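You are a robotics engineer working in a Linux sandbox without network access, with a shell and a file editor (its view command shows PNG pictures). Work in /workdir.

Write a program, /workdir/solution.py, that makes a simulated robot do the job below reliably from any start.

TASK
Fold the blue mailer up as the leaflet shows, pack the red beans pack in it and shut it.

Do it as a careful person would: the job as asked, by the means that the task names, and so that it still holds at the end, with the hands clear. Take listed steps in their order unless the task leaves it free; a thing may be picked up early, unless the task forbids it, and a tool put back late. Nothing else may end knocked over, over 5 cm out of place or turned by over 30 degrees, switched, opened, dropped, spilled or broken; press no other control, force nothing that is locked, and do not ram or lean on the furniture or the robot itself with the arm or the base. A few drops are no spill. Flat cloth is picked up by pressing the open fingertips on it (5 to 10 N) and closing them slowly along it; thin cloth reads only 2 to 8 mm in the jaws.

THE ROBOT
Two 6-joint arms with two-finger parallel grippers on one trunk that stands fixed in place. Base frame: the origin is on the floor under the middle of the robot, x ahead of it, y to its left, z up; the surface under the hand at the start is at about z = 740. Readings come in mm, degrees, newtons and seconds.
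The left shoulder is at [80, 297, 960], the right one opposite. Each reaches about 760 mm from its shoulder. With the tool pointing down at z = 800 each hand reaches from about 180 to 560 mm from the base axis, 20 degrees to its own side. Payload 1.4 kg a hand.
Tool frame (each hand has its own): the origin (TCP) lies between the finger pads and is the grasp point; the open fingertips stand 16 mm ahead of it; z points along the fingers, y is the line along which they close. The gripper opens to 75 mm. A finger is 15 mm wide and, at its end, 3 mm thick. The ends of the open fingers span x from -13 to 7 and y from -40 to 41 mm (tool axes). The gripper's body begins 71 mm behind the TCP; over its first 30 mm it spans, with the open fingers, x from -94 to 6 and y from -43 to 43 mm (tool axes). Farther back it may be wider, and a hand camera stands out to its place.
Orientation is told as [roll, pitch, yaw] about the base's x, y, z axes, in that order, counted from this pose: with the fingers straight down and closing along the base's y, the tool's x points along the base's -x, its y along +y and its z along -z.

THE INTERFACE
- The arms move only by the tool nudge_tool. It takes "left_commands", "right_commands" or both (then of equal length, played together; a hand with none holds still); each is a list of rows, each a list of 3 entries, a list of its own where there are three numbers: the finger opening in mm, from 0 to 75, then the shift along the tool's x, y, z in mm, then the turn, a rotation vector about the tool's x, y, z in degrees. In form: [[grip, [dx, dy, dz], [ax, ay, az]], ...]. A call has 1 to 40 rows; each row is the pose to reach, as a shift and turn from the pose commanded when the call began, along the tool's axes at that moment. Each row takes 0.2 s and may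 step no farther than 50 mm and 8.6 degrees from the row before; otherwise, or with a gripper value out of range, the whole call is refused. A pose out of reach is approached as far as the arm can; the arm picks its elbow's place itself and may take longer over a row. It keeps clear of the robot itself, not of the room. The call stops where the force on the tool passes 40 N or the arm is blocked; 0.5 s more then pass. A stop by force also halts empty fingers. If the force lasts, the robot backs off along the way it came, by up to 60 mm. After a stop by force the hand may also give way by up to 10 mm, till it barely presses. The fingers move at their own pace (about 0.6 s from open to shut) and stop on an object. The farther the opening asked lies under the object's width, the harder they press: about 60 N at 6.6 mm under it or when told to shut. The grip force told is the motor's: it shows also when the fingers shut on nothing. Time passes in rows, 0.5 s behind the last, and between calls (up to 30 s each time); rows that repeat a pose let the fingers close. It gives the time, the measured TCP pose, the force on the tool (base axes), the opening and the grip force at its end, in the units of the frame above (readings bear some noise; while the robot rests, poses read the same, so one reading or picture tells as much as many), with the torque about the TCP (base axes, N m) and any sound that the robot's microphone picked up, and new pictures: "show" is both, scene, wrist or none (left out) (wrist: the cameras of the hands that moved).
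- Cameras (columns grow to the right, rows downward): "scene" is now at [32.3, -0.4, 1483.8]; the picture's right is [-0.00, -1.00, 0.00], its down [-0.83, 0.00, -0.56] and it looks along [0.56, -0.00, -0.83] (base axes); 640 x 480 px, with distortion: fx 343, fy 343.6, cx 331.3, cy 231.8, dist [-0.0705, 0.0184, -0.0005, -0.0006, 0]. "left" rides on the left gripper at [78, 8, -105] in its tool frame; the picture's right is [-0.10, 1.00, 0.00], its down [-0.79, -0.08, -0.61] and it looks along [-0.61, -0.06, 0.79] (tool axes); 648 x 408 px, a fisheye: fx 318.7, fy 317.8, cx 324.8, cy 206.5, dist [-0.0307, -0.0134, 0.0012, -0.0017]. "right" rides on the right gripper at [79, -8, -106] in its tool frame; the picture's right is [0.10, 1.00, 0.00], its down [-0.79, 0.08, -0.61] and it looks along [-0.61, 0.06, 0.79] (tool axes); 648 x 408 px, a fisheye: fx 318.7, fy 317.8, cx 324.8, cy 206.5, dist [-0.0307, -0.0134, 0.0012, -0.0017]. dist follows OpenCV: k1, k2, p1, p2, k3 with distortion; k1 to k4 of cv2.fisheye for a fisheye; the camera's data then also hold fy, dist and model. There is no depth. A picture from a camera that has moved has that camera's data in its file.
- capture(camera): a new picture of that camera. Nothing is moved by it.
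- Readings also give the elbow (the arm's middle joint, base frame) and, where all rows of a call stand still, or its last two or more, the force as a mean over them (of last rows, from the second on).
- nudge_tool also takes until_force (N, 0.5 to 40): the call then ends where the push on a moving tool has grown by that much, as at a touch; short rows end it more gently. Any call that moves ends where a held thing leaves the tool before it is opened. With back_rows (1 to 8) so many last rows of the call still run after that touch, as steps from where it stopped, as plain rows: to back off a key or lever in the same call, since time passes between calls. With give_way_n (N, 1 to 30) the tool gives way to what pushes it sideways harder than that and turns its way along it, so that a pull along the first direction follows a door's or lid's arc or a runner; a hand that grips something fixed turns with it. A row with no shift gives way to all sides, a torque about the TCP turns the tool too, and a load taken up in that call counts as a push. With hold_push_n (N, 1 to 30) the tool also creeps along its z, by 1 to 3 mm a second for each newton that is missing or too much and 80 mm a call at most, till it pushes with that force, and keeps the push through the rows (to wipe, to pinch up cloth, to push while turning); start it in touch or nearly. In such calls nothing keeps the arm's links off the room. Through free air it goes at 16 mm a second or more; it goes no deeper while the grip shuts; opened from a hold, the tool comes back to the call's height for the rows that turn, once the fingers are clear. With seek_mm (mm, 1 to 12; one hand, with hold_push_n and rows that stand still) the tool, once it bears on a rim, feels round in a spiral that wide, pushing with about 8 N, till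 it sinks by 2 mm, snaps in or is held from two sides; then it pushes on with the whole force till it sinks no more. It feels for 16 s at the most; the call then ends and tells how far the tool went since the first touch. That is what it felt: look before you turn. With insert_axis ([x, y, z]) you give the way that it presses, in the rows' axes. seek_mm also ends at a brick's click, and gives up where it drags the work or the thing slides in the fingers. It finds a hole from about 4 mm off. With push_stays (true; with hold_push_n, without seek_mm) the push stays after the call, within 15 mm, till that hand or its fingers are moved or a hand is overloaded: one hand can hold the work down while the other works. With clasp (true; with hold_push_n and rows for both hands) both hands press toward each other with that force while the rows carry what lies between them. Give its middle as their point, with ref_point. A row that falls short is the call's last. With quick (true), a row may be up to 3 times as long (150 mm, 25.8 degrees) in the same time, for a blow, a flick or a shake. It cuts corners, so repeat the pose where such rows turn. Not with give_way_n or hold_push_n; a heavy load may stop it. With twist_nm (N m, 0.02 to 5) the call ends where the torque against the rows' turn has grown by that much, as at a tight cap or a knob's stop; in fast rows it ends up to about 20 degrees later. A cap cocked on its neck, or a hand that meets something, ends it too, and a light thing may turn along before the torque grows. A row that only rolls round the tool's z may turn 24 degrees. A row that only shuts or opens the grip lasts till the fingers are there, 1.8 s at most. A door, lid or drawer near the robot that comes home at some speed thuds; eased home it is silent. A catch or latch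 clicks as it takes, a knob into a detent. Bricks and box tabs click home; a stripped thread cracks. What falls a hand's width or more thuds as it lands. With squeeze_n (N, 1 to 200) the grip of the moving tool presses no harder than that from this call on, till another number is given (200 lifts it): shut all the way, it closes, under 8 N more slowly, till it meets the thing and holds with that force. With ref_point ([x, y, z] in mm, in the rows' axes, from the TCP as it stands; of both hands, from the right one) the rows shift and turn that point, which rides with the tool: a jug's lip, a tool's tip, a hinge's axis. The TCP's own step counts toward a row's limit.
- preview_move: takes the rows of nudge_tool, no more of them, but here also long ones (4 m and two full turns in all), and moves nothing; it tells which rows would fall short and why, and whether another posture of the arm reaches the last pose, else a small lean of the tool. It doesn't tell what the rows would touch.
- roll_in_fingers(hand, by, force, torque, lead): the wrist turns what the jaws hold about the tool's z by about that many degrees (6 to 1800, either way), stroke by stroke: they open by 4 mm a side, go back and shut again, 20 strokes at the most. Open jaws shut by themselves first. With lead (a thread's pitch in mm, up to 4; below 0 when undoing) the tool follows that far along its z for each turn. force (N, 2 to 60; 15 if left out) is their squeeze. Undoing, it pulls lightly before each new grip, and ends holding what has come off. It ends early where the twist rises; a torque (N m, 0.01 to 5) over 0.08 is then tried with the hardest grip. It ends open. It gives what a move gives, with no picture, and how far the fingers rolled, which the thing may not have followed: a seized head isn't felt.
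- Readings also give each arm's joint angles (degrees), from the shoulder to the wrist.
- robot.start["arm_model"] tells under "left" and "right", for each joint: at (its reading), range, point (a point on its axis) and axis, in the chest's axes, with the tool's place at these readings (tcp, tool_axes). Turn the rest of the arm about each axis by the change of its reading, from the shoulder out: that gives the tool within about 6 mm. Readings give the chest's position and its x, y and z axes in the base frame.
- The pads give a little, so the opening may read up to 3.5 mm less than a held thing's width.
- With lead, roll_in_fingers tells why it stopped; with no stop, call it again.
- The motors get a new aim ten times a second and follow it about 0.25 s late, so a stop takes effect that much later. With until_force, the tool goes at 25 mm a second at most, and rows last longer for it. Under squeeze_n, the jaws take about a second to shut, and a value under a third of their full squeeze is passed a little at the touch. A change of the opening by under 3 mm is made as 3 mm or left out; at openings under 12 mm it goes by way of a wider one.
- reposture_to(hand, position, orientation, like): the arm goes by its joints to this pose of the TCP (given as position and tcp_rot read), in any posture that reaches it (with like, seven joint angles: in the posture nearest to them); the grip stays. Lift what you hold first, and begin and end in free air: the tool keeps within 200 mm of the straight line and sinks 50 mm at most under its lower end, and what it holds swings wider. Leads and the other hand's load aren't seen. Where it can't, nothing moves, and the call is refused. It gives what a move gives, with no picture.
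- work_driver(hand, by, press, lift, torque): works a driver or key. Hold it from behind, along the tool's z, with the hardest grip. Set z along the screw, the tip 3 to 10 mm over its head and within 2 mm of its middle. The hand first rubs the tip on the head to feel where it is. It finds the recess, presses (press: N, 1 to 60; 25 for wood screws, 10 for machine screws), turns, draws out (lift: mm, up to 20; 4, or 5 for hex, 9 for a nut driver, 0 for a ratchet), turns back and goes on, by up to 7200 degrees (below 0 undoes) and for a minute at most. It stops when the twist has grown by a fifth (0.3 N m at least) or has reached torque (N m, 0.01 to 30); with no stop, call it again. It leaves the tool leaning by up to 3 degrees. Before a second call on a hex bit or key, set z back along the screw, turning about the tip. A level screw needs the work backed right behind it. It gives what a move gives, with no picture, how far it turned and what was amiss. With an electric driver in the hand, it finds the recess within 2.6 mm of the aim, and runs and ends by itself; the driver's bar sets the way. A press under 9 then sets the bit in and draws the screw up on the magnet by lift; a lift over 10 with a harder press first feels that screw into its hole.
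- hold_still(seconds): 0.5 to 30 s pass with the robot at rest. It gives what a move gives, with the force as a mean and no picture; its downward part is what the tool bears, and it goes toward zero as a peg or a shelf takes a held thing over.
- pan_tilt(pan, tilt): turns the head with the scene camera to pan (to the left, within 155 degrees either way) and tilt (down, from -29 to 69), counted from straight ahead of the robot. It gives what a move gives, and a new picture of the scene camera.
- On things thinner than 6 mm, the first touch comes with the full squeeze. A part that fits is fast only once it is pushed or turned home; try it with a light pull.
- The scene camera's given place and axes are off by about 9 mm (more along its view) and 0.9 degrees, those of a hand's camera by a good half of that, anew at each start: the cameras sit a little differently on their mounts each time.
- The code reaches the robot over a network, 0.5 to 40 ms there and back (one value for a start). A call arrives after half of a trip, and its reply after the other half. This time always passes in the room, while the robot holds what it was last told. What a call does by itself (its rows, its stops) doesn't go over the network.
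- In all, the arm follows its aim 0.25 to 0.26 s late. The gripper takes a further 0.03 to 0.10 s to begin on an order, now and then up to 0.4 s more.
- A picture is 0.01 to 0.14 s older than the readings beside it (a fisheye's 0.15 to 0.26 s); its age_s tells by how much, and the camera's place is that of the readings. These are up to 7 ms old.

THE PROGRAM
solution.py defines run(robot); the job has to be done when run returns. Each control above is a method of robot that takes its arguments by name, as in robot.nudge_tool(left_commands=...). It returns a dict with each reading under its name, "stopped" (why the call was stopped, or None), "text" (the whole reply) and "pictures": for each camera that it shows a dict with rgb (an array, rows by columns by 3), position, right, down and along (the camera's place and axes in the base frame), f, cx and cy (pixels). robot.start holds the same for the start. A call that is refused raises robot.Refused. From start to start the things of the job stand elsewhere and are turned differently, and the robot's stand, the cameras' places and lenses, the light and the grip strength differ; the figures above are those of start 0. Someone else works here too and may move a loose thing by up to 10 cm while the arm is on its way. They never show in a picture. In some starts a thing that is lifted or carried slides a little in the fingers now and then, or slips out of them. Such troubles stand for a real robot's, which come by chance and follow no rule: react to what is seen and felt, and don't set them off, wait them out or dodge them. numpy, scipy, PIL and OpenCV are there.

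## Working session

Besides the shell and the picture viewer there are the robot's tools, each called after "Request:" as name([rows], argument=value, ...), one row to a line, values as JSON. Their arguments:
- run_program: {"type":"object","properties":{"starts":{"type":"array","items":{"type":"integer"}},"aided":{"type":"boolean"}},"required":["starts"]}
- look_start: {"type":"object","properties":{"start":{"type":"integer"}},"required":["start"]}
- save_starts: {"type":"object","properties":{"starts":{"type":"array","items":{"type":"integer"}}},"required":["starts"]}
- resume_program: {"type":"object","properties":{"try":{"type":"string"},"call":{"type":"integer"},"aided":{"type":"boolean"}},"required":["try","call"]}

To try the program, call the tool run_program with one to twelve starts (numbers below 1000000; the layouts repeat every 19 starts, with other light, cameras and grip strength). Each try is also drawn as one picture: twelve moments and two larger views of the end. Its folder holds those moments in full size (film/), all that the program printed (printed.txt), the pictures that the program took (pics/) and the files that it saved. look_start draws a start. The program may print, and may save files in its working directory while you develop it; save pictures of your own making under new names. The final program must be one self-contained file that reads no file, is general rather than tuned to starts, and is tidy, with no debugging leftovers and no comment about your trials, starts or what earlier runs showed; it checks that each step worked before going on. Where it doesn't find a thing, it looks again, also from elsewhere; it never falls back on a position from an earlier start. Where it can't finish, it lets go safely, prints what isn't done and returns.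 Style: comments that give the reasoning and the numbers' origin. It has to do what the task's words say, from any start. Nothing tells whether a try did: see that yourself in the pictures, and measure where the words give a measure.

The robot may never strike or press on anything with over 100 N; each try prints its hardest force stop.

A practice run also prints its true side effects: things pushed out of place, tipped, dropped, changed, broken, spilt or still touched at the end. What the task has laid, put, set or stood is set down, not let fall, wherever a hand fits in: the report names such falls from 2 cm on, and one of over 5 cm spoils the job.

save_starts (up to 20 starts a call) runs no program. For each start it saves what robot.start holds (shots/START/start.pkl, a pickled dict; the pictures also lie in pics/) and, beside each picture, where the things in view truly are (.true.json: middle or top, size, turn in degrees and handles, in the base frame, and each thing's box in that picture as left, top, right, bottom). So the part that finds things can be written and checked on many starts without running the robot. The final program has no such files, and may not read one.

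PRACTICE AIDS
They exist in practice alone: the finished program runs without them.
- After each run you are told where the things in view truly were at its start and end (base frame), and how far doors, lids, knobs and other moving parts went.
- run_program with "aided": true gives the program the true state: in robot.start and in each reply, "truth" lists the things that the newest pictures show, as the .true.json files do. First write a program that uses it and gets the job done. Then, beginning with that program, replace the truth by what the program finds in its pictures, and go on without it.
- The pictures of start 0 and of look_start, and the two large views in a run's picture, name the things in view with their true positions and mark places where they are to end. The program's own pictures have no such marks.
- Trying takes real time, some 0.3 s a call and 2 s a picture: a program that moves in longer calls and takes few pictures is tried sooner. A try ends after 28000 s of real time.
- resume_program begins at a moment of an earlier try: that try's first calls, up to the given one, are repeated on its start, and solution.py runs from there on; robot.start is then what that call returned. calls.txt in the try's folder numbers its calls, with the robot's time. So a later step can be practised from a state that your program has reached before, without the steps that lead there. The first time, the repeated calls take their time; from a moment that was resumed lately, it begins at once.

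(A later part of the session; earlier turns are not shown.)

```bash
cd /workdir; ls; ls dev; wc -l dev/*.py | tail -60
```

```text
__pycache__
dev
pics
runs
shots
solution.py
start0
aid.py
all0.png
all1.png
avg.npy
base0.py
bot.py
bot2.py
bot3.py
box.py
cal18.pkl
capfit.py
caps.pkl
caps.py
dry.py
e1.py
e10.py
e11.py
e12.py
e13.py
e14.py
e15.py
e16.py
e17.py
e18.py
e19.py
e2.py
e20.py
e21.py
e22.py
e23.py
e24.py
e25.py
e26.py
e3.py
e4.py
e5.py
e6.py
e7.py
e8.py
e9.py
g.pkl
geo.py
handpic.py
kin.py
lay.py
leaf.png
lg.py
mk.py
mk.sh
ops.py
ops2.py
ops3.py
ops4.py
opt.py
over.py
p.sh
plan.py
poses.py
t.py
touch.py
util.py
v.png
vis.py
    31 dev/aid.py
    26 dev/base0.py
    49 dev/bot.py
    78 dev/bot2.py
    80 dev/bot3.py
    25 dev/box.py
    49 dev/capfit.py
    21 dev/caps.py
    46 dev/dry.py
    24 dev/e1.py
    16 dev/e10.py
    13 dev/e11.py
     2 dev/e12.py
    20 dev/e13.py
    23 dev/e14.py
    12 dev/e15.py
    27 dev/e16.py
    26 dev/e17.py
    20 dev/e18.py
    12 dev/e19.py
    26 dev/e2.py
    12 dev/e20.py
    12 dev/e21.py
    12 dev/e22.py
    11 dev/e23.py
     5 dev/e24.py
     6 dev/e25.py
     3 dev/e26.py
    35 dev/e3.py
    14 dev/e4.py
    11 dev/e5.py
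    26 dev/e6.py
     5 dev/e7.py
     7 dev/e8.py
    32 dev/e9.py
    76 dev/geo.py
    19 dev/handpic.py
    77 dev/kin.py
    18 dev/lay.py
    16 dev/lg.py
     9 dev/mk.py
    72 dev/ops.py
    45 dev/ops2.py
    52 dev/ops3.py
   190 dev/ops4.py
    19 dev/opt.py
    11 dev/over.py
    20 dev/plan.py
    14 dev/poses.py
    25 dev/t.py
    14 dev/touch.py
    17 dev/util.py
    50 dev/vis.py
  1561 total
```

```bash
cd /workdir/dev; cat kin.py box.py poses.py
```

```text
import numpy as np, cv2
from scipy.spatial.transform import Rotation as Rot
np.set_printoptions(suppress=True, precision=1, linewidth=200)
R0 = np.diag([-1., 1., -1.])
def rpy(r, p, y): return Rot.from_euler('xyz', [r, p, y], degrees=True).as_matrix() @ R0
def torpy(R): return Rot.from_matrix(R @ R0).as_euler('xyz', degrees=True)
def rx(a): c, s = np.cos(np.radians(a)), np.sin(np.radians(a)); return np.array([[1, 0, 0], [0, c, -s], [0, s, c]])
def ry(a): c, s = np.cos(np.radians(a)), np.sin(np.radians(a)); return np.array([[c, 0, s], [0, 1, 0], [-s, 0, c]])
def rz(a): c, s = np.cos(np.radians(a)), np.sin(np.radians(a)); return np.array([[c, -s, 0], [s, c, 0], [0, 0, 1]])
def T(R=np.eye(3), p=(0, 0, 0)):
    M = np.eye(4); M[:3, :3] = R; M[:3, 3] = p; return M
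def inv(M): return T(M[:3, :3].T, -M[:3, :3].T @ M[:3, 3])
def app(M, P): return np.asarray(P, float) @ M[:3, :3].T + M[:3, 3]
def exp6(v): return T(Rot.from_rotvec(v[3:], degrees=True).as_matrix(), v[:3])
def log6(M): return np.r_[M[:3, 3], Rot.from_matrix(M[:3, :3]).as_rotvec(degrees=True)]
SIDE = {'left': 1., 'right': -1.}
LO = np.array([-148, -88, 2, -88, 2, -118.]); HI = np.array([173, 118, 175, 88, 178, 118.])
G = dict(z=960., r=20., a=264., b=245., c=60., d=73.9, e=166.4, f=44.)
def links(h, q, G=G):
    s = SIDE[h]
    A = T(rz(-s * q[0]), (60, 300 * s, G['z']))
    B = A @ T(ry(q[1]), (G['r'], 0, 0))
    C = B @ T(ry(q[2]), (0, 0, G['a']))
    D = C @ T(ry(q[3]), (-G['c'], 0, G['b']))
    E = D @ T(rx(-s * (q[4] - 90)), (0, 0, G['d']))
    F = E @ T(rz(-s * q[5]))
    return [A, B, C, D, E, F, F @ T(p=(G['f'], 0, G['e']))]
def fk(h, q): return links(h, q)[-1]
def ik(h, M):
    s = SIDE[h]
    W = app(M, (-G['f'], 0, -G['e'])) - (60, 300 * s, G['z'])
    yaw = np.degrees(np.arctan2(W[1], W[0])); Ra = rz(-yaw)
    W = Ra @ W; z = Ra @ M[:3, 2]
    q5 = 90 + s * np.degrees(np.arcsin(np.clip(z[1], -1, 1)))
    tot = np.degrees(np.arctan2(z[0], z[2])) % 360
    u = W[0] - G['r'] - G['d'] * np.sin(np.radians(tot)); v = W[2] - G['d'] * np.cos(np.radians(tot))
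    L2 = np.hypot(G['b'], G['c']); c = (u * u + v * v - G['a'] ** 2 - L2 ** 2) / (2 * G['a'] * L2)
    if abs(c) > 1: return np.full(6, np.nan)
    el = np.arccos(c)
    q2 = np.degrees(np.arctan2(u, v) - np.arctan2(L2 * np.sin(el), G['a'] + L2 * np.cos(el)))
    q3 = np.degrees(el + np.arctan2(G['c'], G['b']))
    Rr = (ry(tot) @ rx(-s * (q5 - 90))).T @ Ra @ M[:3, :3]
    return np.array([-s * yaw, q2, q3, tot - q2 - q3, q5, -s * np.degrees(np.arctan2(Rr[1, 0], Rr[0, 0]))])
def margin(h, M):
    q = ik(h, M)
    return -99. if np.isnan(q[0]) else float(min((q - LO).min(), (HI - q).min()))
def joints(r, h): return np.array(r[h + '_joint angles'], float)[[0, 1, 3, 4, 5, 6]]
def pose(r, h): return T(rpy(*r[h + '_tcp_rot']), r[h + '_position'])
def campose(c):
    U, _, V = np.linalg.svd(np.c_[c['right'], c['down'], c['along']]); return T(U @ V, c['position'])
def project(c, C, P):
    X = app(inv(C), P); k = c['dist']
    if c['model'] == 'fisheye':
        r = np.hypot(X[..., 0], X[..., 1]) + 1e-9; t = np.arctan2(r, X[..., 2]); t2 = np.minimum(t * t, 2.2)
        m = t * (1 + t2 * (k[0] + t2 * (k[1] + t2 * (k[2] + t2 * k[3])))) / r
        x, y = X[..., 0] * m, X[..., 1] * m
    else:
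        zz = np.maximum(X[..., 2], 1.); a, b = X[..., 0] / zz, X[..., 1] / zz; r2 = np.minimum(a * a + b * b, 3.)
        m = 1 + r2 * (k[0] + r2 * (k[1] + r2 * k[4]))
        x = a * m + 2 * k[2] * a * b + k[3] * (r2 + 2 * a * a); y = b * m + k[2] * (r2 + 2 * b * b) + 2 * k[3] * a * b
    return np.stack([c['cx'] + c['f'] * x, c['cy'] + c['fy'] * y], -1)
def rays(c, uv):
    uv = np.asarray(uv, float).reshape(-1, 2); x = (uv[:, 0] - c['cx']) / c['f']; y = (uv[:, 1] - c['cy']) / c['fy']; k = c['dist']
    if c['model'] == 'fisheye':
        d = np.hypot(x, y) + 1e-9; t = d.copy()
        for _ in range(8): t2 = t * t; t = d / (1 + t2 * (k[0] + t2 * (k[1] + t2 * (k[2] + t2 * k[3]))))
        return np.c_[np.sin(t) * x / d, np.sin(t) * y / d, np.cos(t)]
    u = cv2.undistortPoints(np.c_[x, y].reshape(-1, 1, 2), np.eye(3), np.array(k, float)).reshape(-1, 2)
    v = np.c_[u, np.ones(len(u))]; return v / np.linalg.norm(v, axis=1, keepdims=True)
def onplane(c, C, uv, z):
    d = rays(c, uv) @ C[:3, :3].T; return C[:3, 3] + d * ((z - C[2, 3]) / d[:, 2])[:, None]
AXIS = [2, 1, 1, 1, 0, 2]
def jac(h, q, point=(0, 0, 0)):
    L = links(h, q); s = SIDE[h]; p = app(L[-1], point); J = np.zeros((6, 6))
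    for i, sg in enumerate([-s, 1, 1, 1, -s, -s]):
        a = L[i][:3, AXIS[i]] * sg; J[:3, i] = np.cross(a, p - L[i][:3, 3]) / 1000; J[3:, i] = a
    return J
MID = 1.4
def whole(half): return half + [(x, -y) for x, y in half[::-1]]
EAR = [(57.5, 94.8), (114.2, 94.8), (114.2, 97.5), (112.9, 119.7), (98.7, 144.4), (61.3, 144.4)]
PANELS = {
    'floor': (None, None, whole([(-54.1, 98.2), (54.1, 98.2)])),
    'front': ('floor', ('-x', -54.1), whole([(-54.1, 94.8), (-116.7, 94.8), (-116.7, 11), (-113, 9.5), (-108, 5), (-106.7, .1)])),
    'back': ('floor', ('+x', 54.1), whole([(54.1, 94.8), (116.9, 94.8)])),
    'lid': ('back', ('+x', 116.9), whole([(116.9, 86.8), (221, 86.8)])),
    'tuck': ('lid', ('+x', 221), whole([(221, 82), (258, 81.8), (267.5, 78.7), (274.2, 71.7), (277.5, 62)]))}
for s, t in ((1, 'L'), (-1, 'R')):
    for name, parent, y, outline in (
            ('fear', 'front', 94.8, [(-x, y) for x, y in EAR]), ('bear', 'back', 94.8, EAR),
            ('wing', 'lid', 86.8, [(119.5, 86.8), (123.7, 101.8), (130.9, 113.2), (141.7, 124.5), (163.5, 140.2), (195.5, 140.3), (214.6, 86.8)]),
            ('outer', 'floor', 98.2, [(-55, 98.2), (-55, 161.2), (55, 161.2), (55, 98.2)]),
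            ('top', 'outer' + t, 161.2, [(-52, 161.2), (-51, 168.1), (51, 168.1), (52, 161.2)]),
            ('inner', 'top' + t, 168.1, [(-51, 168.1), (-47.9, 228.5), (47.9, 228.5), (51, 168.1)])):
        PANELS[name + t] = (parent, ('+y' if s > 0 else '-y', s * y), [(a, s * b) for a, b in outline])
def frames(fold):
    out = {}
    for name, (parent, hinge, _) in PANELS.items():
        if parent is None: out[name] = np.eye(4); continue
        way, where = hinge; a = fold.get(name, 0.) * (1 if way[0] == '+' else -1)
        R, p = (ry(-a), np.array([where, 0, MID])) if way[1] == 'x' else (rx(a), np.array([0, where, MID]))
        out[name] = out[parent] @ T(R, p - R @ p)
    return out
MIRROR = np.diag([1., -1, 1, 1])
def cs(a): return np.cos(np.radians(a)), np.sin(np.radians(a))
def hand(p, turn=0, lean=(0, 0), pad=0):
    R = Rot.from_rotvec((-lean[1], lean[0], 0), degrees=True).as_matrix() @ rz(-turn) @ R0
    return T(R, p) @ T(p=(0, -pad, 0))
def world(h, F, M): return F @ (M if h == 'left' else MIRROR @ M @ MIRROR)
def front_at(a, r, y, out=0.):
    c, s = cs(a); return np.array([-54.1 - r * c - out * s, y, MID + r * s - out * c])
def back_at(a, r, y, out=0.): return front_at(a, r, y, out) * (-1, 1, 1)
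def wall(sx, a): return frames({'front': a, 'back': a})['back' if sx > 0 else 'front']
def flap_at(x, y0, r, a, z0=.5):
    c, s = cs(a); return np.array([x, y0 + r * c, z0 + r * s])
def flap_force(a, P, Q):
    c, s = cs(a); return (0, -P * c - Q * s, Q * c - P * s)
```

```bash
cd /workdir/dev; cat bot3.py aid.py
```

```text
import time, pickle, re
HANDS = ('left', 'right')
OTHER = {'left': 'right', 'right': 'left'}
TIP = np.array([0.5, 0, 16.])
LAG = np.array([.22, .7, .6, .42, .42, .38])
KP = np.array([80, 80, 80, 10, 10, 10.])
class Trouble(Exception): pass
def between(A, B, t):
    return T(A[:3, :3] @ Rot.from_rotvec(t * Rot.from_matrix(A[:3, :3].T @ B[:3, :3]).as_rotvec()).as_matrix(), A[:3, 3] + t * (B[:3, 3] - A[:3, 3]))
def gap(A, B):
    v = log6(inv(A) @ B); return np.linalg.norm(v[:3]), np.linalg.norm(v[3:])
class Arm:
    def __init__(s, h, r):
        s.h = h; s.cmd = pose(r, h); s.off = np.zeros(6); s.grip = float(r[h + '_opening']); s.way = np.zeros(6); s.trim = np.zeros(6); s.dz = 0.; s.point = TIP; s.sure = True
        s.goal = s.tip(r); s.force = np.zeros(3)
    def tip(s, r): return T(p=(0, 0, s.dz)) @ fk(s.h, ik(s.h, pose(r, s.h)) + s.off) @ T(p=TIP)
    def joints(s, M): return ik(s.h, T(p=(0, 0, -s.dz)) @ M @ T(p=-TIP))
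    def command(s, M, force):
        q = s.joints(M); way = np.clip(s.way + (q - s.joints(s.goal)) / .15, -1, 1)
        c = q - s.off + LAG * way + s.trim + np.degrees(jac(s.h, q, s.point)[:3].T @ force / KP)
        if np.isnan(c).any() or min((c - LO).min(), (HI - c).min()) < .5: raise Trouble('out of reach %s %s %s' % (s.h, M[:3, 3], c))
        s.way, s.goal, s.force = way, M, force
        return fk(s.h, c)
class Bot:
    def __init__(s, robot):
        s.r = robot; s.last = robot.start; s.log = []; s.n = 0; s.F = np.eye(4); s.fold = {}; s.tag = 'start'; s.clicks = 0
        s.arm = {h: Arm(h, s.last) for h in HANDS}
    def call(s, name, **kw):
        r = getattr(s.r, name)(**kw); s.n += 1; s.last = {**s.last, 'stopped': None, 'pictures': {}, **r}; s.clicks += str(r.get('heard')).count('click')
        for l in r['text'].split('\n'):
            if 'short' in l or 'heard' in l: print(s.n, s.tag, l)
        return s.last
    def note(s):
        d = {k: v for k, v in s.last.items() if k != 'text'}
        d.update(arm={h: dict(vars(a)) for h, a in s.arm.items()}, tag=s.tag, n=s.n, F=s.F.copy(), fold=dict(s.fold)); s.log.append(d)
    def save(s): pickle.dump(s.log, open('log.pkl', 'wb'))
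    def cap(s, cam): r = s.call('capture', camera=cam); s.note(); return r['pictures'][cam]
    def sync(s):
        for h, a in s.arm.items():
            if not a.sure: s.call('reposture_to', hand=h, position=a.cmd[:3, 3].tolist(), orientation=torpy(a.cmd[:3, :3]).tolist()); a.sure = True; s.note()
    def wait(s, t): s.call('hold_still', seconds=t); s.note()
    def at(s, h, p, turn=0, lean=(0, 0), grip=0, pad=0, force=(0, 0, 0), on=np.eye(4)):
        return world(h, s.F, on @ hand(p, turn, lean, pad * grip / 2)), grip, s.F[:3, :3] @ (on[:3, :3] @ np.array(force, float) * (1, SIDE[h], 1))
    def trace(s, h, M, grip, cmd): pass
    def move(s, ways, step=35, turn=7, rest=0, show=None, **kw):
        m = max(len(w) for w in ways.values())
        ways = {h: [(s.arm[h].goal, s.arm[h].grip, s.arm[h].force)] + list(w) + [w[-1]] * (m - len(w)) for h, w in ways.items()}
        rows = {h: [(s.arm[h].cmd, s.arm[h].grip)] for h in ways}
        for i in range(m):
            n = max(int(np.ceil(max(*np.divide(gap(w[i][0], w[i + 1][0]), (step, turn)), np.linalg.norm(w[i + 1][2] - w[i][2]) / 4, .1))) for w in ways.values())
            for k in range(1, n + 1):
                new = {}
                for h, w in ways.items():
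                    (A, ga, fa), (B, gb, fb) = w[i], w[i + 1]; M = between(A, B, k / n); g = ga + (gb - ga) * k / n
                    new[h] = s.arm[h].command(M, fa + (fb - fa) * k / n), g; s.arm[h].grip = gb; s.trace(h, M, g, new[h][0])
                parts = max(int(np.ceil(max(*np.divide(gap(rows[h][-1][0], new[h][0]), (49, 8.4)), .1))) for h in ways)
                for h in ways:
                    A = rows[h][-1][0]; rows[h] += [(between(A, new[h][0], j / parts), new[h][1]) for j in range(1, parts + 1)]
        rows = {h: r[1:] + r[-1:] * rest for h, r in rows.items()}
        while any(rows.values()):
            parts = max(int(np.ceil(max(*np.divide(gap(s.arm[h].cmd, r[0][0]), (49, 8.4)), .1))) for h, r in rows.items())
            rows = {h: [(between(s.arm[h].cmd, r[0][0], j / parts), r[0][1]) for j in range(1, parts)] + r for h, r in rows.items()}
            args = {h + '_commands': [[float(g), v[:3].tolist(), v[3:].tolist()] for v, g in ((log6(inv(s.arm[h].cmd) @ M), g) for M, g in r[:40])] for h, r in rows.items()}
            done = min(40, len(next(iter(rows.values()))))
            if show and done < 40: args['show'] = show
            r = s.call('nudge_tool', **args, **kw); why = r['stopped']
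            for h in rows: s.arm[h].cmd = rows[h][done - 1][0]
            lost = why and 'left the tool' in why
            if lost:
                print(s.n, s.tag, why[:60]); done = max(int(re.search(r'row (\d+)', why)[1]) - 1, 0); count = len(next(iter(rows.values())))
                rows = {h: rows.get(h, [(a.cmd, a.grip)] * count) for h, a in s.arm.items()}
            if why:
                for h, a in s.arm.items():
                    a.cmd = pose(r, h); a.sure = False
                    if not lost: a.goal = a.tip(r); a.force = np.zeros(3)
            s.note()
            if why and not lost: raise Trouble('%s: %s' % (s.tag, why))
            if 'short by' in r['text']: raise Trouble('%s: short' % s.tag)
            rows = {h: r[done:] for h, r in rows.items()}
        return r
def things(r): return {t['name'].replace('blue mailer ', ''): t for t in r.get('truth', [])}
def true_frame(r):
    m = things(r)['blue mailer']; return T(rz(m['yaw'] + 90), (m['centre'][0], m['centre'][1], 740))
SEEN = {}
def angles(r):
    t = things(r); m = t.get('blue mailer'); out = ''
    if m and SEEN.get('M') != (m['centre'], m['yaw'], m['tilt']): SEEN['M'] = (m['centre'], m['yaw'], m['tilt']); out = 'M(%d %d %d)%d t%d ' % (*m['centre'], m['yaw'] + 90, m['tilt'])
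    for k, v in sorted(t.items()):
        if 'now' in v and abs(v['now'] - SEEN.get(k, 0)) > .9: SEEN[k] = v['now']; out += '%s=%d ' % (''.join(w[0] for w in k.split()), round(v['now']))
    return out
def tell(b, tag, *hs):
    f = lambda v: '(%s)' % ' '.join('%.0f' % x for x in v)
    print(b.n, tag, ' '.join('%s%s e%s F%s' % (h[0], f((inv(b.F) @ b.arm[h].tip(b.last))[:3, 3] * (1, SIDE[h], 1)), f(b.F[:3, :3].T @ (b.arm[h].tip(b.last) - b.arm[h].goal)[:3, 3] * (1, SIDE[h], 1)), f(b.F[:3, :3].T @ b.last[h + '_ft_force'] * (1, SIDE[h], 1))) for h in hs), '|', angles(b.last))
def locate(b): b.F = true_frame(b.last) @ exp6(np.array([3, -.6, 0, 0, 0, -.3]))
def begin(robot):
    b = Bot(robot)
    if RESUME:
        for h in HANDS: vars(b.arm[h]).update({k: np.array(v) if isinstance(v, list) else v for k, v in RESUME['arm'][h].items()})
        b.n = RESUME['n']; b.F = np.array(RESUME['F']); b.fold = RESUME['fold']
    else:
        b.arm['left'].off = np.array([0.17, -0.25, 0.83, -1.62, 0.74, -0.67]); b.arm['right'].off = np.array([-1.12, 0.25, 0.61, -0.53, -2.08, -1.6])
        b.arm['left'].dz = 1.6; b.arm['right'].dz = 2.7
        for a in b.arm.values(): a.goal = a.tip(b.last)
        locate(b)
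    return b
def run(robot):
    b = begin(robot); t0 = time.time()
    try: work(b)
    except Trouble as e:
        print('TROUBLE', e); b.cap('scene'); tell(b, 'end', *HANDS)
    finally: b.save(); print('real %.0f' % (time.time() - t0))
```

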